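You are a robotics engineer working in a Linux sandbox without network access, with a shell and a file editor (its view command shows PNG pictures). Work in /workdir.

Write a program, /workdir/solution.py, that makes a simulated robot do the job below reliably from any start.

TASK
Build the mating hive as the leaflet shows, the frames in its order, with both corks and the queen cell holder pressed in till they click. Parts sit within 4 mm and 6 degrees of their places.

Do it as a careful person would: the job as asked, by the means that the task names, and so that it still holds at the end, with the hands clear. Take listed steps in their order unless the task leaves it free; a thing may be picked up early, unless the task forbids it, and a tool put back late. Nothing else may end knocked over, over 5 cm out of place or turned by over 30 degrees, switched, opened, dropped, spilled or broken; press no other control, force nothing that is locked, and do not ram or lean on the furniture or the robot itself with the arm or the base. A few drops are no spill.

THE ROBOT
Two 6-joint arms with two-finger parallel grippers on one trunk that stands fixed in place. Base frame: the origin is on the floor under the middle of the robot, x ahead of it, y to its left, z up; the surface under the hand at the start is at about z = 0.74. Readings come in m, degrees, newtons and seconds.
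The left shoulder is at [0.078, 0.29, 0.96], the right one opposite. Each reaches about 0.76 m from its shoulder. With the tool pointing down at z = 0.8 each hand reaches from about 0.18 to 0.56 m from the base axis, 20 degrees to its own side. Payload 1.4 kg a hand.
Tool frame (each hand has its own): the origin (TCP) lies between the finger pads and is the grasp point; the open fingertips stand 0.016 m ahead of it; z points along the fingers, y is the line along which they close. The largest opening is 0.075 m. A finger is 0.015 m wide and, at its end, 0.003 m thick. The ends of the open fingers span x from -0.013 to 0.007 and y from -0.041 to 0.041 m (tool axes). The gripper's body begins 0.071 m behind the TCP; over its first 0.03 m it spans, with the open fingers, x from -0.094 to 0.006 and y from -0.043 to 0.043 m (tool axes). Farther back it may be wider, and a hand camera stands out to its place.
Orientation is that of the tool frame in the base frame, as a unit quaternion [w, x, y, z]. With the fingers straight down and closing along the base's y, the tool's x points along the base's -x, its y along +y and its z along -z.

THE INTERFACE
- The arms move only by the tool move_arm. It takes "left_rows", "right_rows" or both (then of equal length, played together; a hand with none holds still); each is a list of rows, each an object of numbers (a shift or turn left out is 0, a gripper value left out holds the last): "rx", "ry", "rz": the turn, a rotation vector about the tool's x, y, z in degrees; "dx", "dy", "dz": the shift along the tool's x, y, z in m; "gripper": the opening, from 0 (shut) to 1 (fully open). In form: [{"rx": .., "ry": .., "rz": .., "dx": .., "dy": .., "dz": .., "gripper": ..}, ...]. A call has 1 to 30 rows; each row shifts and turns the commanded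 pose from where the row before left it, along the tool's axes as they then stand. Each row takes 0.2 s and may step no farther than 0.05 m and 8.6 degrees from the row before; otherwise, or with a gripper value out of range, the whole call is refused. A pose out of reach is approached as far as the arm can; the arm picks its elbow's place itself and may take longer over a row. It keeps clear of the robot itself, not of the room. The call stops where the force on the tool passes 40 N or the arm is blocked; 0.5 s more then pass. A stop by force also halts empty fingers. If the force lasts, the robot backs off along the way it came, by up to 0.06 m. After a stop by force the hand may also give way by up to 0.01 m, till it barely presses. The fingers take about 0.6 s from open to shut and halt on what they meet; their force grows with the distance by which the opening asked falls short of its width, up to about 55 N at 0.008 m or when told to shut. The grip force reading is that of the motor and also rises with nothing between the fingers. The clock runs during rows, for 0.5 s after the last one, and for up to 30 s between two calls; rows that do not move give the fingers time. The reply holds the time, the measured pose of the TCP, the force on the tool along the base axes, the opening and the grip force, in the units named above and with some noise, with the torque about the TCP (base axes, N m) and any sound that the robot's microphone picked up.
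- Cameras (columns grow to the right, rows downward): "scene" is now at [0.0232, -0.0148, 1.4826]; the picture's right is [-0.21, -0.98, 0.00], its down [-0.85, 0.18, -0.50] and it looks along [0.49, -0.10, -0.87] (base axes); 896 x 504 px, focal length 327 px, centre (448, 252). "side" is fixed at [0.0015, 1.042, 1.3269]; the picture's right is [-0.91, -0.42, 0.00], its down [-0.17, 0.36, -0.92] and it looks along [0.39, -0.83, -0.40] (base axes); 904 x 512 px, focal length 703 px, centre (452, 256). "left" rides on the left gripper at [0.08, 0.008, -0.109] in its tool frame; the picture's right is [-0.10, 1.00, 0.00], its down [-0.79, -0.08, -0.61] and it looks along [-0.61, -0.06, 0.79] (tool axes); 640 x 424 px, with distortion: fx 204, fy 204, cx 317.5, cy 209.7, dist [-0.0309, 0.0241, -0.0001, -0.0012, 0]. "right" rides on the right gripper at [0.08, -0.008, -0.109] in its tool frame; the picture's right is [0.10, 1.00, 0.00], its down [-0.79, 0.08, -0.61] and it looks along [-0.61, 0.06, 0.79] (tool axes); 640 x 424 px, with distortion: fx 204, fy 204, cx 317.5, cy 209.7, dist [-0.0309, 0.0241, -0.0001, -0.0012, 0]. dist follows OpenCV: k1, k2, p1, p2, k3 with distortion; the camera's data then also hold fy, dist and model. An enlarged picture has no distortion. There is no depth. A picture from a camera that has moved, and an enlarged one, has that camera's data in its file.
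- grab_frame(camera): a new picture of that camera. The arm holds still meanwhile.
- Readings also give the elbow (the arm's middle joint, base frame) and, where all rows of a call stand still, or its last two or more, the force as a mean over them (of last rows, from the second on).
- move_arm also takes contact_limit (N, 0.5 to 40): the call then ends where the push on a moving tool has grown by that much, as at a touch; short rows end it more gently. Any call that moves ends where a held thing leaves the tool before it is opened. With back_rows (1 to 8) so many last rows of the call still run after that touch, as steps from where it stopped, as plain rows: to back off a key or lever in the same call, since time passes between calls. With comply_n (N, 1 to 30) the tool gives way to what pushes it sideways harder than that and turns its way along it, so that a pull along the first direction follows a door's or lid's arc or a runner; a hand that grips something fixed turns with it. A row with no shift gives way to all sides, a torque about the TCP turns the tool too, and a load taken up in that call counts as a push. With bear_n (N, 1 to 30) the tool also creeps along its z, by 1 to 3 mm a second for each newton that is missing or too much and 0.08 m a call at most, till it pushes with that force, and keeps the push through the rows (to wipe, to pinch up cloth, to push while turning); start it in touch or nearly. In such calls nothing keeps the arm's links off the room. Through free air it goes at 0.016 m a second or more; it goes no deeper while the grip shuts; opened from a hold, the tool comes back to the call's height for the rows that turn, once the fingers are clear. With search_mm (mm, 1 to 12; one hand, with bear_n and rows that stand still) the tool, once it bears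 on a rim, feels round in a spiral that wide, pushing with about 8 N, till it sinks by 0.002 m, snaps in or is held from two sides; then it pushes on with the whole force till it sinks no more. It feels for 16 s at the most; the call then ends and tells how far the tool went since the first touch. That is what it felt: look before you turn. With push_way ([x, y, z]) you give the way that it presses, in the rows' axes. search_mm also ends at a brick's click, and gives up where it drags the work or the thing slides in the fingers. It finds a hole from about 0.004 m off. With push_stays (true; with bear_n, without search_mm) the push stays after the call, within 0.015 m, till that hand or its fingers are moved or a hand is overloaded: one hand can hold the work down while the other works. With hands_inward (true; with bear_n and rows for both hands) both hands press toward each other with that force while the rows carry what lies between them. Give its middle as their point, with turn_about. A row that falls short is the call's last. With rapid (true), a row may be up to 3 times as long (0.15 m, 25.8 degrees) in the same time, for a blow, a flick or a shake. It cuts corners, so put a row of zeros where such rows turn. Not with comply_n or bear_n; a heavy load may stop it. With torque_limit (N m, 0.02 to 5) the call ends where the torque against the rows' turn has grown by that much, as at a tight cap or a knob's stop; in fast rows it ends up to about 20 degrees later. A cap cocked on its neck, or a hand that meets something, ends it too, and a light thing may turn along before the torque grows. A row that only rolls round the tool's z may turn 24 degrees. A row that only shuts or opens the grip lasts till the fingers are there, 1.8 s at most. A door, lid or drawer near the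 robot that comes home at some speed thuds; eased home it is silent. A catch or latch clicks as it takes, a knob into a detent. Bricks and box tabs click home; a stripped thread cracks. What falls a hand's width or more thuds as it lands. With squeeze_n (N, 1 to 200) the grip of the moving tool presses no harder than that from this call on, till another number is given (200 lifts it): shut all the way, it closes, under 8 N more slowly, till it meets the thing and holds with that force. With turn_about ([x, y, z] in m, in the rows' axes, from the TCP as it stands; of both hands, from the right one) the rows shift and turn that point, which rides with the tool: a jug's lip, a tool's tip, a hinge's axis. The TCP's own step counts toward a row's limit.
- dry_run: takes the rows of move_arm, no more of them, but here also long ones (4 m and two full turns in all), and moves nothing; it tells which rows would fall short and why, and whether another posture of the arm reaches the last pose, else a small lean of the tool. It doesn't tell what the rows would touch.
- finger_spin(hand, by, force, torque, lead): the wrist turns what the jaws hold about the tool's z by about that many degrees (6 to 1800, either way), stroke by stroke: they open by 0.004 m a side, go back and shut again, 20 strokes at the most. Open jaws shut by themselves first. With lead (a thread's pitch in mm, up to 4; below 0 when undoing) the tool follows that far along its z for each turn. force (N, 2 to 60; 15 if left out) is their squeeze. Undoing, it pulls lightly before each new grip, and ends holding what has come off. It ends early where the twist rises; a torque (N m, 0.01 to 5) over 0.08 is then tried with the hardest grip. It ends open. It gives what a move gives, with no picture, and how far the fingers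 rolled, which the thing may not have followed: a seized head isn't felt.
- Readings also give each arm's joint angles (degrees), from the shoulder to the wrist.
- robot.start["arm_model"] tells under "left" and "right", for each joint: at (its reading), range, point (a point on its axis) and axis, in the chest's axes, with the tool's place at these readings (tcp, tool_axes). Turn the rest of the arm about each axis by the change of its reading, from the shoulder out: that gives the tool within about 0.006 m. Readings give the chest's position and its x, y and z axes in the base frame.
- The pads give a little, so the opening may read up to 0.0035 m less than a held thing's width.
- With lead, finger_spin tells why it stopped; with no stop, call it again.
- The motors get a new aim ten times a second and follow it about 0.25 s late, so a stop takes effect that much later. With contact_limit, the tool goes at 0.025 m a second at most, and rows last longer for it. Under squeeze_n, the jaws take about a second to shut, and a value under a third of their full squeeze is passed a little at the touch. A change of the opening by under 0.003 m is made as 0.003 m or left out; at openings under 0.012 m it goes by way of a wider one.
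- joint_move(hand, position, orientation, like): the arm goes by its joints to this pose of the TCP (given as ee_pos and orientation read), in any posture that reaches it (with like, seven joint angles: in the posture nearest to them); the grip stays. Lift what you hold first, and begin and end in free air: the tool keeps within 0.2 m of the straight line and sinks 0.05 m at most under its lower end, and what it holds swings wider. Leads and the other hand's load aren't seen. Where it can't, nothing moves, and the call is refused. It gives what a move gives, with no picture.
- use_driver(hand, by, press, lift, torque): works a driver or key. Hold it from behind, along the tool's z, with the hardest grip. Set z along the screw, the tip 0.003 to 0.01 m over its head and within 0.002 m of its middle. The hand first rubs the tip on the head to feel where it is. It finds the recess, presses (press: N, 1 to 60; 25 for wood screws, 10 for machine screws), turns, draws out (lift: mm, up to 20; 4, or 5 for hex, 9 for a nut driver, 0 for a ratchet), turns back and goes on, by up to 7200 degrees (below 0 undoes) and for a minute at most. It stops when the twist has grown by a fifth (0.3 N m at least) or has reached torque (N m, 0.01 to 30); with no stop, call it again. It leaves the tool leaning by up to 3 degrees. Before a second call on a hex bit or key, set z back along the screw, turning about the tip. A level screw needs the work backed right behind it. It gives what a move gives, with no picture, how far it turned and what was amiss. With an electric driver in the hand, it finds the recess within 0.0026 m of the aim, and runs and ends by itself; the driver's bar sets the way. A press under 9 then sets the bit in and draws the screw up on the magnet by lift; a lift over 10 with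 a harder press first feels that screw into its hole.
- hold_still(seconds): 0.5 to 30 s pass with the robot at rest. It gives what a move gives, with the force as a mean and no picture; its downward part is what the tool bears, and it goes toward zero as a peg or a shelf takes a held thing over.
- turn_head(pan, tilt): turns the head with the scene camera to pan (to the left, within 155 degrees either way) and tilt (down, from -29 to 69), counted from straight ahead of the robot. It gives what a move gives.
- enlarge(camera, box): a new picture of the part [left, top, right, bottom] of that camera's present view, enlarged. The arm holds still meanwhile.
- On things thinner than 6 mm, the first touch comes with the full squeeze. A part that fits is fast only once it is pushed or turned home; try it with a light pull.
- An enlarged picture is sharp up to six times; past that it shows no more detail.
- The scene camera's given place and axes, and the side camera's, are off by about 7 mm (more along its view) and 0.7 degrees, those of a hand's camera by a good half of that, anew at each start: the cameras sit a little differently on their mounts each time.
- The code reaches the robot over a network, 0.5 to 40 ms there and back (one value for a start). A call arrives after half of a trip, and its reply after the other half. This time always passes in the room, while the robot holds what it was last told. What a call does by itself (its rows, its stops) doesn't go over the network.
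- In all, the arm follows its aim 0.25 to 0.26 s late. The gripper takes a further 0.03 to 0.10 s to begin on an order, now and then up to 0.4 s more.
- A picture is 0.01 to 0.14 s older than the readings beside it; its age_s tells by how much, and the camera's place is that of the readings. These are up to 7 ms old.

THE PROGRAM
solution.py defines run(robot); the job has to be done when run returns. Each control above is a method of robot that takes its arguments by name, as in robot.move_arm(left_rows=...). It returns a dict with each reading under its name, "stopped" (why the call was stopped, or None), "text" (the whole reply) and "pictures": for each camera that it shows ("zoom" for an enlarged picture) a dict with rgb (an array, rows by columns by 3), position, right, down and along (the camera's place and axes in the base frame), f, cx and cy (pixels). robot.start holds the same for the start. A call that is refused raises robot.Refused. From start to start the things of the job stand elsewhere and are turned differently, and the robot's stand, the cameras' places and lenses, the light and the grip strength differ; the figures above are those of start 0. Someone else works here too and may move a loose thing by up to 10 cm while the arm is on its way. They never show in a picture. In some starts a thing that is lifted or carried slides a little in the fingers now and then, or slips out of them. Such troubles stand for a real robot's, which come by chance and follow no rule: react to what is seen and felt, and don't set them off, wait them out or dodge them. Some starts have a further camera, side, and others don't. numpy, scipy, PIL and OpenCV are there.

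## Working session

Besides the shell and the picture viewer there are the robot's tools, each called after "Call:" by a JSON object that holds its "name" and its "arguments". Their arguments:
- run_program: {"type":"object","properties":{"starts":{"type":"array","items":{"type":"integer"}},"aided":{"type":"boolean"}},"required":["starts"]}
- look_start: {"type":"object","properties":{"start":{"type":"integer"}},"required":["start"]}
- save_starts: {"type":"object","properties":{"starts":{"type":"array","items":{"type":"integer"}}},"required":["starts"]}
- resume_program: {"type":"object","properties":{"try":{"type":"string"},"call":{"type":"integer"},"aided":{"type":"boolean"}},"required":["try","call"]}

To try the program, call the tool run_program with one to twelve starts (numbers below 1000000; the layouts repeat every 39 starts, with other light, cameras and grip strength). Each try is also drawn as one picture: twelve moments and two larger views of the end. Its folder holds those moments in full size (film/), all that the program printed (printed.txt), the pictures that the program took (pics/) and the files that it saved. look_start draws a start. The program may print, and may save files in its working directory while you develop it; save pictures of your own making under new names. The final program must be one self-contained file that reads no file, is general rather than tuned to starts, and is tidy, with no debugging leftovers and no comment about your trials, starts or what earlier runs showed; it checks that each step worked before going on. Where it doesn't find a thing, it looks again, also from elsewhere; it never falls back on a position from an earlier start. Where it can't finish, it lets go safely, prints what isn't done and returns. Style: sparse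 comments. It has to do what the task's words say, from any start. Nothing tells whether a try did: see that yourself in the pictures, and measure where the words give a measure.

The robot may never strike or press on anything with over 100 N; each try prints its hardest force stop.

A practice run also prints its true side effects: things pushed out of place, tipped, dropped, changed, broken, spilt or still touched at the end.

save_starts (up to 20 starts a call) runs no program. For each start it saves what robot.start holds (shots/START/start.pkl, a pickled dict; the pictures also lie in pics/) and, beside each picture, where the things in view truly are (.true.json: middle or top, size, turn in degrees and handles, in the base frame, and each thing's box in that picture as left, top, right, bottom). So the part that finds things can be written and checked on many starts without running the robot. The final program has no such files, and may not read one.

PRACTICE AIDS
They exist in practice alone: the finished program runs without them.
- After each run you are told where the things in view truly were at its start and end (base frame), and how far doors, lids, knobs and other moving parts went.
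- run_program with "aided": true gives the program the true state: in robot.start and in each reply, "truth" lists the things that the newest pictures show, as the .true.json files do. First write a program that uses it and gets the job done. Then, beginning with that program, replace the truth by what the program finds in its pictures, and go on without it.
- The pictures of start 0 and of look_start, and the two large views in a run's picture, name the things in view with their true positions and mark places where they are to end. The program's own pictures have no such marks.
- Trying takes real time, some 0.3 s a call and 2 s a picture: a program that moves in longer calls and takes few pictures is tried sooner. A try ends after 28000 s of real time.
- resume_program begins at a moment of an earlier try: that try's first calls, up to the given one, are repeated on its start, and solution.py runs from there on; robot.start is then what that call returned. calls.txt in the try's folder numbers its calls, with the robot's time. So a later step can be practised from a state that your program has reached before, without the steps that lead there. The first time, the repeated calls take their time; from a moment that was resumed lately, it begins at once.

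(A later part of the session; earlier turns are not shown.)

```bash
cd /workdir && ls && wc -l src/*.py && cat build.py && cat src/z_debug.py 2>/dev/null || cat z_debug.py
```

```text
b0.pkl
b1.pkl
bp.py
build.py
dev.py
dev2.py
dims.py
e1.py
e2.py
e3.py
e4.py
e5.py
ed.py
kv.pkl
lg.sh
log.txt
mont.py
par.sh
pics
runs
shots
solution.py
src
src_old
src_old2
src_old3
src_old4
src_old5
start0
t_b2.py
t_bench.py
t_bundle.py
t_col.py
t_col2.py
t_dbg.py
t_dbg2.py
t_dim.py
t_dry.py
t_find.py
t_fing.py
t_fing2.py
t_fitdim.py
t_grip.py
t_hive.py
t_hole.py
t_jump.py
t_kin.py
t_leaf.py
t_leaf2.py
t_log.py
t_look.py
t_map.py
t_mos.py
t_odds.py
t_plan.py
t_plat.py
t_rack.py
t_rel.py
t_roof.py
t_slide.py
t_small.py
t_tmp.py
t_world.py
t_zoom.py
v
w0.pkl
worlds.pkl
ws
x1.py
x2.py
x3.py
x4.py
x5.py
x_common.py
x_survey.py
z_debug.py
   206 src/a_kin.py
   125 src/b_solid.py
   121 src/c_shapes.py
   293 src/d_see.py
   173 src/e_find.py
   255 src/f_world.py
   158 src/g_hand.py
   415 src/h_plan.py
   197 src/i_arm.py
   333 src/j_job.py
   317 src/k_build.py
  2593 total
"""build.py [final] | [last=N] [skip=a,b] [ck=path] [extra=file]"""
import sys,glob,zlib,base64
a=dict(x.split('=') if '=' in x else (x,1) for x in sys.argv[1:])
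s=''.join(open(f).read() for f in sorted(glob.glob('src/[a-x]_*.py')))
if 'final' not in a:
    s+=open('z_debug.py').read()
    s+='\nLAST=%s\nSKIP=[%s]\n'%(a.get('last',99),a.get('skip',''))
    s+='CAP=%s\n'%a.get('cap',5400)
    import pickle
    s+='PER=%r\n'%{tuple(pickle.load(open('shots/%s/start.pkl'%k,'rb'))['left_ee_pos']):v for k,v in eval(a.get('per','{}')).items()}
    if 'ck' in a:
        import pickle
        st=pickle.load(open(a['ck'],'rb'))
        for h in st['lens']: st['lens'][h]['rgb']=st['lens'][h]['rgb']*0
        print('resume at call',st['n'])
        s+='import zlib,base64\nCKPT=zlib.decompress(base64.b85decode(%r))\n'%base64.b85encode(zlib.compress(pickle.dumps(st)))
    else: s+='CKPT=None\n'
    if 'extra' in a: s+=open(a['extra']).read()
compile(s,'solution.py','exec')
open('solution.py','w').write(s)


# ======== dev only
import pickle, time, os, sys, traceback
from PIL import Image
np.set_printoptions(precision=1, suppress=True, linewidth=200)
LOG = open('log.txt', 'w'); T00 = time.time()
class Spy:
    def __init__(s, robot): s.r = robot; s.n = 0; s.start = robot.start; s.Refused = robot.Refused; s.last = robot.start
    def __getattr__(s, k):
        def f(**kw):
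            if time.time() - T00 > CAP: raise TimeoutError
            s.n += 1
            try: r = getattr(s.r, k)(**kw)
            except s.Refused as e: log('SNAG REFUSED', k, str(e)[:200]); raise
            if 'clock' in r and k not in ('enlarge', 'grab_frame'): s.last = r
            if r.get('truth'): s.truth = r['truth']
            if r.get('stopped'): log('STOPPED', r['stopped'])
            t = r.get('text', '')
            if 'bear_n' in kw: log('BEAR', {k: v for k, v in kw.items() if 'rows' not in k}, [ln[:400] for ln in t.split('\n') if not ln.startswith(('left_', 'right_', 'chest', 'head', 'clock'))])
            else:
                for ln in t.split('\n'):
                    if any(w in ln.lower() for w in ('sound', 'click', 'thud', 'heard', 'short', 'crack')): log('TEXT', ln[:200])
            return r
        return f
def log(*a): print('%4d' % SPY.n, *a, file=LOG, flush=True)
def draw(v, things, hiders=(), most=1500):
    im = v.rgb.copy()
    e = Edges(v, things, hiders, 4, most)
    if len(e.uv):
        f, s = e.match(np.zeros(len(e.uv)), 2)
        for (u, w), ok in zip(np.round(e.uv).astype(int), (np.abs(f) < 1.6) & (s > 0.15)):
            im[w:w + 2, u:u + 2] = (0, 255, 255) if ok else (255, 0, 255)
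    return im
def d6(A, B):
    D = inv(A) @ B
    return np.r_[D[:3, 3] * 1e3, np.degrees(rotvec(D))]
def w6(A, B): return np.r_[(B - A)[:3, 3] * 1e3, np.degrees(rotvec(B @ inv(A)))]
def wrap(cls, name, before=None, after=None):
    f = getattr(cls, name)
    def g(*a, **k):
        try: c = before(*a, **k) if before else None
        except Exception as e: log('DEBUGERR', name, repr(e)); c = None
        r = f(*a, **k)
        try:
            if after: after(c, r, *a, **k)
        except Exception as e: log('DEBUGERR', name, repr(e))
        return r
    setattr(cls, name, g)
def _pic(c, r, arm, *a, **k): arm.lastview = r
wrap(Arm, 'picture', after=_pic)
def truth_line(b, ts):
    out = ''
    for t in ts:
        if t is None: continue
        c = [(np.linalg.norm(np.array(e['middle']) - t.centre), e) for e in SPY.truth if 'middle' in e and t.name.split()[0] in str(e.get('name'))]
        if c:
            d, e = min(c, key=lambda x: x[0]); out += ' T:%s%s' % (t.name[:4], (t.centre - e['middle']) * 1e3)
    return out
def _b(b, arm, pts, target=None, *a, **k): return arm.T, arm.G, target and target.T, time.process_time(), state(b), (arm.hand, pts, target and b.world.things.index(target), a, k)
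def _a(c, r, b, arm, pts, target=None, *a, **k):
    sh = r; held = r.get(arm.load, (0, 0))
    s = 'look %s f%d arm%s m%.2f' % (arm.hand[0], arm.lastview.f, w6(c[0], arm.T), merit_of(sh) if sh else -1)
    if target is not None: s += ' | %s %.2f/%d %s' % (target.name, *sh.get(target, (0, 0)), w6(c[2], target.T))
    if arm.load is not None: s += ' | held %.2f/%d %s' % (*held, d6(c[1], arm.G))
    if getattr(SPY.__dict__.get('truth'), '__len__', None): s += truth_line(b, [arm.load, target])
    bad = ['%s %.2f/%d' % (t.name, *v) for t, v in sh.items() if v[0] < 0.3 and v[1] >= 40 and t is not target and t is not arm.load]
    log(s, *(['BAD'] + bad if bad else []), '%.1fs' % (time.process_time() - c[3]))
    Image.fromarray(draw(arm.lastview, [t for t in b.world.known() if t.name != 'leaflet'], gripper(arm.T, arm.width) + gripper(arm.other.T, arm.other.width))).save('o%04d.jpg' % SPY.n, quality=80)
    pickle.dump(dict(st=c[4], args=c[5], after=state(b), pic={**arm.lastview.pic, 'rgb': cv2.imencode('.png', arm.lastview.rgb)[1]}), open('l%04d.pkl' % SPY.n, 'wb'))
wrap(Builder, 'look', _b, _a)
wrap(View, '__init__', after=lambda c, r, v, pic: setattr(v, 'pic', {k: pic[k] for k in ('f', 'cx', 'cy', 'position', 'along', 'down')}))
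def _g(c, r, arm, T, *a, **k): log('  glide', arm.hand[0], 'err', w6(T, arm.T), 'F', arm.force)
wrap(Arm, 'glide', after=_g)
wrap(Arm, 'grip', after=lambda c, r, arm, *w: log('  grip', arm.hand[0], np.array(w) * 1e3, '->%.1f' % (arm.width * 1e3)))
wrap(Builder, 'go', lambda *a: time.process_time(), lambda c, r, b, arm, q, *a: log('  go', arm.hand[0], q.round(0), 'qerr', arm.q - q, 'sag', arm.sag, '%.1fs' % (time.process_time() - c)))
wrap(Arm, 'bear', lambda arm, *a, **k: arm.T, lambda c, r, arm, *a, **k: log('  bear moved', w6(c, arm.T), 'F', arm.force, 'tool z', arm.T[:3, 2], 'w %.1f' % (arm.width * 1e3)))
def note(name):
    wrap(Builder, name, lambda b, *a: log('NOTE', name, *[getattr(x, 'name', getattr(x, 'hand', '')) for x in a], *[x.centre * 1e3 for x in a if isinstance(x, Thing)], *[x for x in a if isinstance(x, list) and len(x) < 3]))
for _n in ('fetch', 'shove', 'scan', 'press', 'put_aside', 'hand_over', 'set_down', 'finish', 'prepare'): note(_n)
wrap(Slider, 'best', after=lambda c, p, sl, *a: log('NOTE slide', p.kind, p.cost, p.chain and p.chain.hand, p.S is not None and w6(sl.thing.T, p.S)))
def _cf(b, arm, part, place): log('  before confirm', w6(place(), part.T)); return place
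wrap(Builder, 'confirm', _cf)
def _se(c, r, w, view, *a, **k):
    log('NOTE search', [(t.name, t.centre * 1e3, t.T[2, :3], t.sure) for t in w.things if t not in c], 'missing', w.missing())
    Image.fromarray(draw(view, w.known(), most=400)).save('s%04d.jpg' % SPY.n, quality=85)
wrap(World, 'search', lambda w, *a, **k: list(w.things), _se)
def _p(c, p, pl, starts):
    if np.isfinite(p.cost):
        G = p.hold.G; log('PLAN', pl.name, p.chain.hand, p.kind, '%.1f' % p.cost, carry(G, [0, 0, .008]) * 1e3, 'xyz'[np.abs(G[:3, 1]).argmax()], 'z', G[:3, 2], 'S', p.S[:3, 3] * 1e3, '%.1fs' % (time.process_time() - c))
    else: log('PLAN', pl.name, 'NONE', [len(h) for h in starts.values()])
wrap(Planner, 'plan', lambda *a: time.process_time(), _p)
wrap(Builder, 'insert', after=lambda c, r, b, arm, *a: log('INSERTED', 'clicked' * arm.clicked))
wrap(Arm, 'find_fingers', lambda arm: arm.eye, lambda c, r, arm: log('fingers', r, d6(c, arm.eye)))
def _rv(c, r, w, view):
    log('REVIEW missing', w.missing(), [(t.name, t.centre * 1e3) for t in w.known() if t not in c or gap(c[t], t.T)[0] > 0.002])
    Image.fromarray(draw(view, w.known(), most=400)).save('r%04d.jpg' % SPY.n, quality=85)
wrap(World, 'review', lambda w, v: {t: t.T for t in w.known()}, _rv)
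wrap(Builder, 'recover', lambda b: log('RECOVER'))
def _sn(s, *a):
    Exception.__init__(s, *a); log('SNAG', *a, [f.name for f in traceback.extract_stack() if f.name not in ('g', '_sn', 'persist')][-5:])
Snag.__init__ = _sn
def state(b):
    w = b.world; idx = {id(t): i for i, t in enumerate(w.things)}
    return pickle.dumps(dict(things=[{**{k: v for k, v in t.__dict__.items() if k not in ('shape', 'base')}, 'base': idx.get(id(t.base))} for t in w.things],
              platform=w.platform.T, world={k: v for k, v in w.__dict__.items() if k not in ('things', 'platform')}, builder={k: v for k, v in b.__dict__.items() if k not in ('robot', 'world', 'arms', 'tried')},
              arms=[{**{k: v for k, v in a.__dict__.items() if k not in ('robot', 'other', 'load', 'lastview', 'view', 'hold', 'source')}, 'load': idx.get(id(a.load)), 'hold': a.hold.__dict__ if a.load else None} for a in b.arms]))
def save(b, tag):
    pickle.dump(dict(st=state(b), lens={h: {**b.robot.start['pictures'][h]} for h in HANDS}, n=SPY.n, tag=tag), open('ck_%s.pkl' % tag, 'wb'))
def restore(b, st):
    st = pickle.loads(st); w = b.world; w.things = []
    for d in st['things']:
        t = Thing(d['name'], SHAPES[d['name']]); t.__dict__.update(d); w.things.append(t)
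    for t in w.things: t.base = None if t.base is None else w.things[t.base]
    w.platform.T = st.get('platform', np.eye(4)); w.__dict__.update(st['world']); b.__dict__.update(st['builder'])
    for a, d in zip(b.arms, st['arms']):
        a.__dict__.update(d)
        if a.load is not None: a.load = w.things[a.load]; a.hold = Holds(**a.hold)
def load(robot, st):
    robot.start = {**robot.start, 'pictures': st['lens']}
    b = Builder(robot); restore(b, st['st'])
    for a in b.arms: a.note(robot.start)
    return b
def run(robot):
    global SPY
    skip = SKIP + PER.get(tuple(robot.start['left_ee_pos']), [])
    SPY = robot = Spy(robot)
    try:
        if CKPT:
            st = pickle.loads(CKPT); SPY.n = st['n']; b = load(robot, st); first = int(st['tag'])
        else:
            b = Builder(robot); b.begin(); first = -1; log('platform', w6(np.eye(4), b.world.platform.T), [a.shift * 1e3 for a in b.arms])
        if first < 0:
            save(b, '-1')
            try: b.persist(b.prepare)
            except Snag as e: log('SKIPPED prepare', e)
        for k, (name, local) in enumerate(STEPS):
            if k < first or k > LAST or k in skip: continue
            save(b, '%02d' % k); log('STEP', k, name, 'real %.0fs clock %.0f' % (time.time() - T00, SPY.last['clock']))
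            try: b.persist(b.step, name, local)
            except Snag as e:
                if any(a.load for a in b.arms) or 'wall' in name or 'crown' in name: raise
                log('SKIPPED', name, e); print('SKIPPED', name)
        save(b, '%02d' % (LAST + 1))
    except Exception as e:
        log('FAILED', traceback.format_exc()[-900:]); save(b, 'fail'); print('FAILED', repr(e)[:200])
    if time.time() - T00 < CAP: b.finish()
    log('END real %.0fs' % (time.time() - T00), [(t.name, t.centre * 1e3) for t in b.world.known() if t.name in ('hive', 'roof')])
```

```bash
cd /workdir && cat src/i_arm.py src/j_job.py
```

```text
# ---------------------------------------------------------------- moving an arm

PARKED = np.array([-110.0, 0, 65, 85, 90, 0])
MARKS = np.array([(0, 0, 16), (-95, 0, -50), (95, 0, -130), (-44, 0, -166)]) * MM
STILL = {'dx': 0.0}


class Snag(Exception):
    """A step didn't go as it should."""


def bent(q):
    """Keeps the joints within their ranges and the elbow a little bent, since the force readings run wild where it is straight."""
    return (q + max(25 - q[2], 0) * np.array([0, -0.49, 1, -0.51, 0, 0])).clip(Q_LOW + 0.3, Q_HIGH - 0.3)


def route(chain, room, start, goal, width, load, other):
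    """Joint angles to pass through on a clear way, which keeps the more distance the farther it is from its ends."""
    marks = np.vstack([MARKS, load[::max(1, len(load) // 8)]])
    ends = placed(chain.forward(np.array([start, goal]))[0], marks)
    low = np.r_[Q_LOW[:2], min(34, start[2], goal[2]) - 0.5, Q_LOW[3:]]

    def free(q, ease):
        T = chain.forward(q)[0]
        away = np.linalg.norm(placed(T, marks)[:, None] - ends, axis=-1).max(-1).min(-1) / ease
        grade = np.digitize(away, (0.025, 0.05, 0.09))
        good = room.clear(chain, q, width, grade, load if len(load) else None) & np.all((q > low) & (q < Q_HIGH), 1)
        good[good] = apart(*balls(chain, q[good], width, load[::3]), *other) > np.array([-0.02, -0.005, 0.01, 0.03])[grade[good]]
        return good | (away < 0.008)

    def farthest(a, b, ease):
        """How much of the way from a to b is clear, from 0 to 1."""
        sweep = np.linalg.norm(np.diff(placed(chain.forward(np.linspace(a, b, 5))[0], marks), axis=0), axis=-1).max(1).sum()
        s = np.linspace(0, 1, int(sweep / 0.009) + 3)
        for some in np.split(np.arange(1, len(s)), [4, 14, 40]):
            good = free(a + s[some, None] * (b - a), ease) if len(some) else np.ones(1, bool)
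            if not good.all():
                return s[some[good.argmin()] - 1]
        return 1

    def length(path):
        return np.linalg.norm(np.diff(path, axis=0) * (1, 1, 0.8, 0.6, 0.5, 0.3), axis=-1).sum(0)

    def shortened(path, ease):
        kept = [0]
        while kept[-1] < len(path) - 1:
            i = kept[-1]
            kept.append(next(k for k in range(len(path) - 1, i, -1) if k == i + 1 or farthest(path[i], path[k], ease) == 1))
        return [path[k] for k in kept]

    if farthest(start, goal, 1) == 1:
        return [start, goal]
    trees, found = ([[start]], [[goal]]), []
    for k in range(1500):
        ease = 1 + k // 300 * 0.6
        mine, theirs = trees[k % 2], trees[1 - k % 2]
        branch = mine[RNG.integers(len(mine))]
        T, far = chain.forward(branch[-1])[0][0], RNG.uniform(0.04, 0.14)
        if k % 6 < 2 or k < 8:
            step = Z * RNG.uniform(0.2, 1) - T[:3, 2] * RNG.uniform(0, 1) * (k > 1) + RNG.normal(0, min(0.03 * k, 0.5), 3)
            aim = chain.solve(shifted(T, far * unit(step)))[0][0]
        else:
            aim = branch[-1] + far * (RNG.normal(0, 130, 6) - (0, 130, 0, 0, 0, 0)) + (theirs[0][0] - branch[-1]) * RNG.uniform(-0.7, 0.7, 6).clip(0)
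        share = farthest(branch[-1], aim, ease)
        if share > 0.2:
            mine.append(branch + [branch[-1] + (aim - branch[-1]) * share * 0.9])
            for match in sorted(theirs, key=lambda t: length([mine[-1][-1], t[-1]]) + 0.3 * length(t))[:2]:
                if farthest(mine[-1][-1], match[-1], ease) == 1:
                    found.append(shortened((mine[-1] + match[::-1])[::1 - 2 * (k % 2)], ease))
        if len(found) > 3 or found and k > 100:
            return min(found, key=length)
    raise Snag('no clear way for the %s arm' % chain.hand)


class Arm(Chain):
    """An arm: its joints read q, are told aim and stay short of it by sag; its tool is truly at T and holds load at G."""

    def __init__(self, robot, hand):
        super().__init__(hand)
        self.robot, self.other, self.view = robot, None, None
        self.q, self.load, self.G, self.opening, self.lost, self.clicked = None, None, None, 0.075, False, False
        self.note(robot.start)
        self.aim, self.sag = self.q, np.zeros(6)
        self.eye = inv(self.T) @ View(robot.start['pictures'][hand]).told

    def note(self, reply):
        read = pose(reply[self.hand + '_ee_pos'], Rotation.from_quat(np.roll(reply[self.hand + '_orientation'], -1)).as_matrix())
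        q = arm_solve(self.hand, read)[0][0]
        if self.q is not None and np.linalg.norm(q - self.q) > 0.1:
            self.travel(np.linalg.norm(q - self.q))
        self.q, self.width, self.force = q, reply[self.hand + '_gripper_width'], np.array(reply[self.hand + '_contact_force'])
        self.update()

    def update(self):
        self.T = self.forward(self.q)[0][0]
        if self.load is not None:
            self.load.T = self.T @ inv(self.G)

    def play(self, qs, extra=(STILL,), **options):
        """Sends the joints through qs, one row each."""
        aims = [self.aim] + [bent(q + self.sag) for q in qs]
        Ts = arm_chain(self.hand, np.array(aims))[0]
        steps = [inv(a) @ b for a, b in zip(Ts, Ts[1:])]
        rows = [dict(zip(('dx', 'dy', 'dz', 'rx', 'ry', 'rz'), np.r_[D[:3, 3], np.degrees(rotvec(D))].tolist())) for D in steps] + list(extra)
        self.lost = False
        for some in np.array_split(np.arange(len(rows)), (len(rows) + 29) // 30):
            reply = self.robot.move_arm(**{self.hand + '_rows': [rows[i] for i in some]}, **options)
            self.clicked |= 'snap' in reply['text'] or 'click' in reply['text']
            self.note(reply)
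            self.other.note(reply)
            if reply['stopped']:
                self.aim, self.lost = self.q, 'left the tool' in reply['stopped']
                raise Snag(reply['stopped'])
            self.aim = aims[min(some[-1] + 1, len(qs))]

    def rows(self, qs, pace):
        """Thins out a dense path to rows of at most pace metres."""
        qs = np.asarray(qs)
        pts = placed(arm_chain(self.hand, qs)[0], np.vstack([np.eye(3), -np.eye(3)]) * 0.25)
        count = np.r_[0, np.cumsum(np.linalg.norm(np.diff(pts, axis=0), axis=-1).max(1) / pace + 1e-9)]
        ticks = np.linspace(0, count[-1], int(count[-1]) + 2)[1:]
        return list(np.column_stack([np.interp(ticks, count, joint) for joint in qs.T]))

    def shake(self, q, size):
        """Rows of a dying shake, which leaves the joints in the middle of their friction and play."""
        return [q + size * a * np.array([1, -0.7, 0.7, 1, 1, 1.3]) for a in np.repeat([1, -0.75, 0.55, -0.4, 0.27, -0.15, 0], 2) if size]

    def follow(self, nodes, shake):
        qs, nodes = [], [self.aim - self.sag] + nodes
        for a, b in zip(nodes, nodes[1:]):
            dense = np.linspace(a, b, 100)
            pts = placed(arm_chain(self.hand, dense)[0], MARKS)
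            rest = np.minimum(*[np.linalg.norm(pts - end, axis=-1).max(1) for end in pts[[0, -1]]])
            qs += self.rows(dense, np.minimum(0.012 + 0.3 * rest[1:], 0.033))
        self.play(qs + self.shake(qs[-1], shake))
        self.sag = self.aim - self.q

    def line(self, T, pace):
        """Rows for a straight move of the aim to a true pose."""
        first = self.aim - self.sag
        start = self.forward(first)[0][0]
        qs, spare = self.solve([blend(start, T, s) for s in np.linspace(0, 1, 12)])
        if spare[-1] < -4 or np.abs(np.diff(qs, axis=0)).max() > 25:
            raise Snag('out of reach of the %s arm' % self.hand)
        return self.rows(np.vstack([first, qs[1:]]), pace)

    def glide(self, T, pace=0.008, shake=0.0):
        qs = self.line(T, pace)
        self.play(qs + self.shake(qs[-1], shake))
        caught = gap(self.T, T)[0] > 5 * MM and self.force[2] > 8
        if shake and not caught:
            self.sag = self.aim - self.q

    def back_off(self):
        """Draws the tool back along its fingers, and leans it where the arm's reach asks for that."""
        Ts = [self.T @ at(0, 0, -STAND_OFF * share) @ turn(Y, lean) for share in (1, 0.5) for lean in (0, -5, 5, -10, 10, -18, 18)]
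        spare = self.solve(Ts)[1].clip(max=3)
        if spare.max() > -3:
            self.glide(Ts[spare.argmax()])

    def bear(self, force):
        """Presses straight down."""
        self.play([], [STILL] * 12, bear_n=force, push_way=(-self.T[2, :3]).tolist())
        self.aim = self.q

    def grip(self, *widths):
        self.play([], [{'gripper': float(np.clip(w / 0.075, 0, 1))} for w in widths] + [STILL])

    def body(self):
        """The gripper and its load, as things that hide others."""
        return gripper(self.T, self.width) + [self.load] * (self.load is not None)

    def carried(self):
        return np.zeros((0, 3)) if self.load is None else carry(inv(self.G), outline(self.load.name))

    def picture(self, pts, least=250):
        """An enlarged picture from the hand's camera that takes in these points."""
        lens = self.robot.start['pictures'][self.hand]
        size = np.array(lens['rgb'].shape[1::-1])
        local = carry(inv(self.T @ self.eye), pts)
        px = (local[:, :2] / local[:, 2:].clip(0.02) * lens['f'] + (lens['cx'], lens['cy'])).clip(0, size)
        half = size / 2 * np.clip(np.max((np.ptp(px, axis=0) + 40) / size), least / size[0], 0.96)
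        middle = ((px.min(0) + px.max(0)) / 2).clip(half, size - half)
        view = View(self.robot.enlarge(camera=self.hand, box=[int(v) for v in (*middle - half, *middle + half)])['pictures']['zoom'])
        self.view, view.T = view, self.T @ self.eye
        return view

    def find_fingers(self):
        """Finds how the camera truly sits, from the outline of the open fingers."""
        view = self.picture(carry(self.T, np.array([(0, 55, 16), (0, -55, 16), (0, 0, -35)]) * MM))
        fingers, roots = gripper(self.T, self.width, FINGER_FACE)[:2], Thing('', Shape([block((-100, 8), 170, (-80, -40), 'black')]), self.T)
        if merit_of(fit([view], fingers, [roots], [Unknown([view], view.T[:3, 3], leeway(3.2, 0.25))])) < 0.7:
            return False
        self.eye = inv(self.T) @ view.T
        return True


# ---------------------------------------------------------------- moving and looking

class Hands:
    """The two arms in the world of things."""

    def __init__(self, robot):
        self.robot, self.world, self.tried = robot, World(), collections.Counter()
        self.arms = [Arm(robot, hand) for hand in HANDS]
        self.arms[0].other, self.arms[1].other = self.arms[::-1]

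    def room(self, but=()):
        return self.world.room([arm.load for arm in self.arms] + list(but))

    def go(self, arm, q, shake=0.0):
        other = arm.other
        nodes = route(arm, self.room(), arm.q, q, arm.width, arm.carried(), balls(other, other.q, other.width, other.carried()))
        arm.follow(nodes[1:], shake)

    def reach(self, arm, T, shake=0.0):
        q, spare = arm.solve(T)
        if spare[0] < -4:
            raise Snag('out of reach of the %s arm' % arm.hand)
        self.go(arm, q[0], shake)

    def park(self, arm):
        if arm.load is None and np.abs(arm.q - PARKED).max() > 5:
            self.go(arm, PARKED)

    def overview(self, pan=-8, tilt=57):
        for arm in self.arms:
            self.park(arm)
        self.robot.turn_head(pan=pan, tilt=tilt)
        view = mosaic([self.robot.enlarge(camera='scene', box=[left, top, left + 304, top + 171])['pictures']['zoom']
                       for top in (84, 249) for left in (0, 296, 592)])
        view.T = view.told @ self.world.level
        return view

    def vantage(self, arm, part, T):
        """A pose well clear of everything, from which the hand sees a part that it is to grip at T."""
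        back, up = np.array(list(itertools.product((45, 60, 80, 105), (0, 20, 45, 75, 110)))).T
        Ts = np.array([shifted(T @ at(0, 0, -b), Z * u * MM) for b, u in zip(back, up)])
        q, spare = arm.solve(Ts)
        room, other = self.room(), arm.other
        near = apart(*balls(arm, q, arm.width), *balls(other, other.q, other.width, other.carried()))
        cost = (np.hypot(back, up) + 100 * ~self.room([part]).shows(eyes_of(Ts), T[:3, 3]) + 80 * ~room.clear(arm, q, arm.width, 3)
                + 200 * ~room.clear(arm, q, arm.width, 2) + 80 * (near < 0.02) + 20 * (7 - spare).clip(0) + 1000 * (spare < 1))
        return Ts[cost.argmin()] if cost.min() < 500 else T @ at(0, 0, -STAND_OFF)

    @staticmethod
    def focus(arm, part, T):
        corners = np.vstack([part.corners, carry(T, part.shape.corners)])
        tips = carry(arm.T, np.array([(0, 40, 16), (0, -40, 16), (20, 0, 50)]) * MM)
        return np.vstack([corners[(corners - arm.T[:3, 3]) @ arm.T[:3, 0] > -0.04], tips])

    def look(self, arm, pts, target=None, ways=None):
        """Looks at some points and corrects the arms, the load and the things. Returns how well each thing fits."""
        view, world, other = arm.picture(pts), self.world, arm.other
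        own, others = arm.body(), other.body()
        fixed = [t for t in world.known([arm.load, other.load]) if t.name != 'leaflet']
        near = [t for t in fixed if np.linalg.norm(t.centre - pts.mean(0)) < t.shape.radius + 0.5 * np.linalg.norm(np.ptp(pts, axis=0)) + 0.2]
        everything = near + own + others + [world['leaflet'], world.platform]

        def match(things, unknowns, most=500, wide=True):
            return fit([view], things, [t for t in everything if t and t not in things], unknowns, most, wide, 3 if wide else 1)

        def seek(things, members, pivot, ways, most):
            """Fits within the usual leeway or, where that fits badly, within a wider one. Returns the unknown and its widening."""
            usual, wide = Unknown(members, pivot, ways), Unknown(members, pivot, 3 * ways)
            merit = merit_of(match(things, [usual], most))
            if merit < 0.45 and merit_of(match(things, [wide], most)) > max(merit + 0.15, 0.55):
                return wide, 3
            usual.set(usual.x)
            return usual, 1

        before = [(t, t.T) for t in fixed + own + others]
        eye, surprise = seek(near, [view] + own, arm.T[:3, 3], arm.ways(arm.q), 200)
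        unknowns = [eye] + [Unknown(world.family(b), b.centre, slack(b) / 2) for b in near if b.base is None and b is not target]
        if target is not None and target is other.load:
            unknowns.append(seek([target], others, other.T[:3, 3], np.hstack([other.ways(other.q), leeway(3, 1)]), 500)[0])
        elif target is not None:
            for u in unknowns:
                u.leave(target)
            ways = slack(target) if ways is None else ways
            kin = [t for t in world.family(target) if t not in own] if target.base is None else [target]
            seek(kin, kin, target.centre, ways, 500)
            unknowns.append(Unknown(kin, target.centre, ways / 2))
        shares = match(near + [target] * (target is not None and target not in near), unknowns, wide=False)
        if merit_of(shares) < 0.25 and shares.get(target, [0])[0] < 0.4:
            view.T, eye.doubt = arm.T @ arm.eye, eye.ways @ eye.ways.T
            for thing, T in before:
                thing.T = T
        arm.doubt = arm.doubt * surprise ** 2
        if arm.load is not None and arm.load.sure:
            part, tool = arm.load, own[2].T
            part.T = tool @ inv(squared(part.name, arm.G, arm.hold))
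            ways = leeway((1.5, 0.4, 1.5), (0.7, 3, 0.7), tool) if part.name in PRESSED else leeway((3, 0.4, 3), (0.7, 4, 0.7), tool)
            ways = np.hstack([ways, leeway(0, (0, 0, 3 * (part.name in ROUND)), part.T)])
            shares.update(match([part], [seek([part], [part], tool[:3, 3], ways, 700)[0]], 700, False))
            arm.G = inv(part.T) @ tool
        if target is not None and target is other.load:
            other.learn(other.q, others[2].T, unknowns[-1].doubt)
        arm.learn(arm.q, own[2].T, eye.doubt)
        arm.update()
        other.update()
        return shares

    def calibrate(self, arm):
        self.park(arm.other)
        x, side = self.world['hive'].T[0, 3], SIDE[arm.hand]
        down = turn(Y, 180)
        arm.grip(0.075)
        for k, T in enumerate((pose((0.5 * x + 0.09, 0.2 * side, 1.0), down),
                               pose((x - 0.12, -0.08 + 0.2 * side, 0.98), turn(Z, -45 * side) @ turn(Y, -15) @ down),
                               pose((x - 0.1, -0.08 + 0.16 * side, 0.97), turn(Z, 10 * side) @ turn(Y, -25) @ down))):
            self.reach(arm, T)
            if k == 0:
                arm.find_fingers()
            self.look(arm, carry(arm.T, [(0.08, 0.3, 0.2), (0.08, -0.3, 0.2), (0, 0, 0.016)]))


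# ---------------------------------------------------------------- taking and setting

# The crown board goes down between the posts one corner after the other: height over the posts, roll, pitch and offsets.
CORNER_BY_CORNER = ((4, 0, 0, 0, 0), (10, 4.9, 2, 3, 3), (2.75, 4.9, 2, 3, 3), (2.75, 4.9, 2, 3, -3), (-0.75, 0, 2, 3, -2.5),
                    (-0.75, 0, 2, -3.5, 3), (-3.75, 4.9, 1.45, -3, 2.5), (-3.75, 4.9, 1.45, -3, -3), (-8.5, 0, 0.8, -2, -2), (-12, 0, 0, 0, 0))


class Handler(Hands):
    def see_part(self, arm, part, least, either_way=False):
        share, n = self.look(arm, self.focus(arm, part, part.T), part)[part]
        if either_way:
            over = Thing(part.name, part.shape, part.T @ pose(2 * part.shape.centre) @ turn(X, 180))
            hiders = self.world.known([part]) + arm.body()
            other, m = fit([arm.view], [over], hiders, [Unknown([over], over.centre, slack(part))], tries=2)[over]
            if (other - 0.5) * m > (share - 0.5) * n + 10 * part.T[2, 2]:
                part.T, share, n = over.T, other, m
        if share < least and n >= 20 or not part.sure and share < 0.55:
            part.sure = part is arm.other.load
            raise Snag('the %s is not where it was' % part.name)
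        part.sure = True

    def sight(self, arm, part, hold):
        """Brings the open hand near a part and looks. Tells whether the part lies as it was thought to."""
        before, arm.opening = part.T, hold.opening
        arm.grip(hold.opening)
        self.reach(arm, self.vantage(arm, part, part.T @ hold.A))
        self.see_part(arm, part, 0.45, part.name == 'cork' and part.base is None and abs(part.T[2, 2]) > 0.95)
        shift, angle = gap(before @ hold.G, part.T @ hold.G)
        return shift < 6 * MM and angle < 6

    def close_on(self, arm, part, hold):
        """Brings the open fingers round a part by sight and shuts them. Returns the tool's pose in the part's frame."""
        def wanted(back=0):
            return part.T @ hold.A @ at(0, 0, -back)

        self.reach(arm, wanted(STAND_OFF), 0.5)
        self.see_part(arm, part, 0.3)
        room = min((hold.opening - hold.width) / 2, 7 * MM)
        if abs((inv(wanted()) @ arm.T)[1, 3]) > 0.4 * room or room < 4 * MM:
            arm.glide(wanted(0.8 * STAND_OFF), shake=0.5)
            self.see_part(arm, part, 0.3)
        for _ in range(3):
            arm.glide(wanted())
            self.see_part(arm, part, 0.2)
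            if gap(arm.T, wanted())[0] < 2.5 * MM:
                break
        if gap(arm.T, wanted())[0] > 6 * MM:
            raise Snag('the fingers do not get round the %s' % part.name)
        G = inv(part.T) @ arm.T
        arm.grip(*np.arange(hold.opening - 8 * MM, hold.width + 6 * MM, -8 * MM), hold.width + 2 * MM, hold.width - 3 * MM, 0, 0)
        return G

    def take(self, arm, part, hold):
        G = hold.G @ inv(hold.A) @ self.close_on(arm, part, hold)
        if not -5 * MM < arm.width - hold.width < 4 * MM:
            raise Snag('the fingers missed the %s' % part.name)
        arm.load, arm.G, arm.hold, arm.clicked = part, squared(part.name, G, hold), hold, False

    def see_load(self, arm, T=None, target=None, ways=None):
        """Checks by sight that the load is still held as planned. Tells whether the thing that it is to go to is in its place."""
        part = arm.load
        shares = self.look(arm, self.focus(arm, part, part.T if T is None else T), target, ways)
        share, n = shares[part]
        if share < 0.25 and n >= 30 and arm.width < arm.hold.width - 2 * MM:
            arm.lost = True
            raise Snag('the %s is not in the hand' % part.name)
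        shift, angle = gap(arm.G, arm.hold.G)
        if shift > 7 * MM or angle > 8 and part.name not in ROUND:
            arm.hold = Holds(squared(part.name, arm.G, arm.hold), arm.hold.width, arm.hold.opening, 0)
            raise Snag('the %s has slid in the fingers' % part.name)
        kin = {t: shares[t] for t in self.world.family(target) if t in shares} if target else {}
        return sum(n for _, n in kin.values()) < 40 or merit_of(kin) > 0.3

    def pick(self, arm, part, hold):
        way = way_out(part)
        self.take(arm, part, hold)
        arm.source, part.base = (part.base, part.T), None
        arm.glide(shifted(arm.T, way[-1]))
        self.see_load(arm)

    def let_go(self, arm):
        hold = arm.hold
        arm.glide(arm.T)
        arm.load, arm.opening = None, hold.opening
        arm.grip(hold.width + 2 * MM, hold.opening)
        arm.back_off()

    def hand_over(self, arm, plan):
        part, taker = arm.load, plan.taker
        self.reach(arm, plan.S @ arm.G)
        self.see_load(arm)
        self.sight(taker, part, plan.take)
        self.take(taker, part, plan.take)
        taker.source = arm.source
        self.let_go(arm)
        self.park(arm)
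        self.see_load(taker)

    def lower(self, arm, S):
        part = arm.load
        arm.glide(shifted(S, 0.006 * Z) @ arm.G)
        arm.glide(shifted(S, -0.004 * Z) @ arm.G, 0.002)
        self.let_go(arm)
        part.T, part.sure = S, False

    def set_down(self, arm, S):
        part = arm.load
        self.reach(arm, shifted(S, 0.03 * Z) @ arm.G)
        self.see_load(arm, S)
        self.lower(arm, S)
        part.sure = self.look(arm, self.focus(arm, part, S), part)[part][0] > 0.55

    def insert(self, arm, parent, local, seat):
        """Brings the load over its place, feels it into its guides and lowers it to local, from where it settles on its seat."""
        part = arm.load
        name, gate = part.name, GATE.get(part.name, DEPTH[part.name])
        lean, sink = 1.2 * ('slide' in name), 11 if name == 'roof' else 8 if name in PRESSED else 6

        def place(height=0.0, x=0.0, y=0.0):
            return parent.T @ local @ at(x, y, height)

        def see():
            if not self.see_load(arm, place(), parent):
                raise Snag('the hive is not where it was')

        def above():
            heights = part.off(place())[:, 2]
            return heights.mean() - 0.4 if name in PRESSED else heights.max()

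        def follow(path):
            arm.play(list(arm.solve(np.array(path) @ arm.G)[0]))

        def wiggle(heights, size, lean):
            twist = np.degrees((size - 2) * MM / max(part.shape.radius, 0.06))
            path = [place(h, size * np.sin(k * 0.41), lean + size * np.sin(k * np.pi / 3)) @ turn(Z, twist * np.sin(k * 0.7))
                    for k, h in enumerate(heights)]
            follow(path + [place(heights[-1], 0, lean)])

        def tilt_in(s):
            stops = [place(gate + h, s * x, s * y) @ turn(X, s * roll) @ turn(Y, -s * pitch) for h, roll, pitch, x, y in CORNER_BY_CORNER]
            follow([blend(a, b, k / 4) for a, b in zip(stops, stops[1:]) for k in (1, 2, 3, 4)])

        hovers = [place(DEPTH[name] + h, 0, -8 * lean) @ arm.G for h in (25, 17, 10)]
        hover = next((T for T in hovers if arm.solve(T)[1][0] > 7), hovers[-1])
        for T in [shifted(hover, (-0.13, 0, 0.01))] * (name == 'roof') + [hover]:
            self.reach(arm, T, 0.4)
            see()
        arm.source = self.world['hive'], place()
        if gate < DEPTH[name]:
            arm.glide(place(DEPTH[name] + 6) @ arm.G)
        for attempt in range(4):
            for _ in range(3):
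                arm.glide(place(gate + 4, 0, -2 * lean) @ arm.G, shake=0.5)
                see()
                if above() > gate + 16:
                    raise Snag('the %s is caught on its way in' % name)
                if np.abs(part.off(place(gate + 4, 0, -2 * lean))[:, :2]).max() < 2:
                    break
            if name == 'crown board' and attempt % 2 == 0:
                tilt_in((1 - attempt) * -np.sign(arm.G[0, 3]))
            else:
                wiggle(np.maximum(gate + 3 - np.arange(22 + 6 * attempt), gate - sink), 2.0 + 0.9 * attempt, lean)
            see()
            if above() < gate - 2 or arm.clicked and name in PRESSED:
                break
        else:
            raise Snag('the %s does not go in' % name)
        for attempt in range(8 * (name not in PRESSED)):
            goal = max(above() - 25, -4)
            arm.glide(place(goal) @ arm.G, 0.005)
            if above() < 2.5:
                break
            if goal < 0 or above() > goal + 6:
                see()
                if above() < 2.5 + attempt * (goal < 0):
                    break
                wiggle([max(above() - 6, -4)] * 15, 2, 0)
        self.let_go(arm)
        part.T = parent.T @ seat @ inv(place()) @ part.T
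        self.confirm(arm, part, lambda: parent.T @ seat)

    def press(self, part, place):
        """Presses on a part that sits in its hole with the shut fingertips, till it clicks."""
        planner = Planner(self.arms, self.room([part]), part.name, [place], [0.03 * Z], None)
        plan = cheapest(planner.direct(arm, pushes(part.name)) for arm in self.arms)
        if not np.isfinite(plan.cost):
            raise Snag('no way to press the %s' % part.name)
        arm = plan.chain
        self.park(arm.other)
        self.reach(arm, shifted(place, 0.035 * Z) @ plan.hold.G)
        arm.grip(0)
        arm.clicked, arm.opening = False, 0
        for height in (0.015, 0.006):
            self.see_part(arm, part, 0.2)
            arm.glide(pose(part.T[:3, 3] + height * Z, place) @ plan.hold.G, shake=0.5)
        arm.bear(30)
        arm.glide(shifted(arm.T, 0.03 * Z))
        self.see_part(arm, part, 0.2)
        self.tried[part] += 1
        part.home = arm.clicked or self.tried[part] > 1 and np.linalg.norm((part.T - place)[:3, 3]) < 2 * MM

    def confirm(self, arm, part, place):
        """Checks by sight that a part which was let go sits at its place."""
        doubt = 2 + np.abs(part.off(place())).max() / 3
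        part.T, part.base = blend(part.T, place(), 0.6), self.world['hive']
        share, n = self.look(arm, self.focus(arm, part, place()), part, leeway((doubt / 2, doubt / 2, doubt), (1, 1, 0.5)))[part]
        if n >= 20 and (share < 0.3 or share > 0.55 and np.abs(part.off(place())).max() > 4):
            part.sure = share > 0.55
            raise Snag('the %s does not sit at its place' % part.name)
        if arm.clicked or part.name not in PRESSED:
            part.T, part.home = place(), True
```

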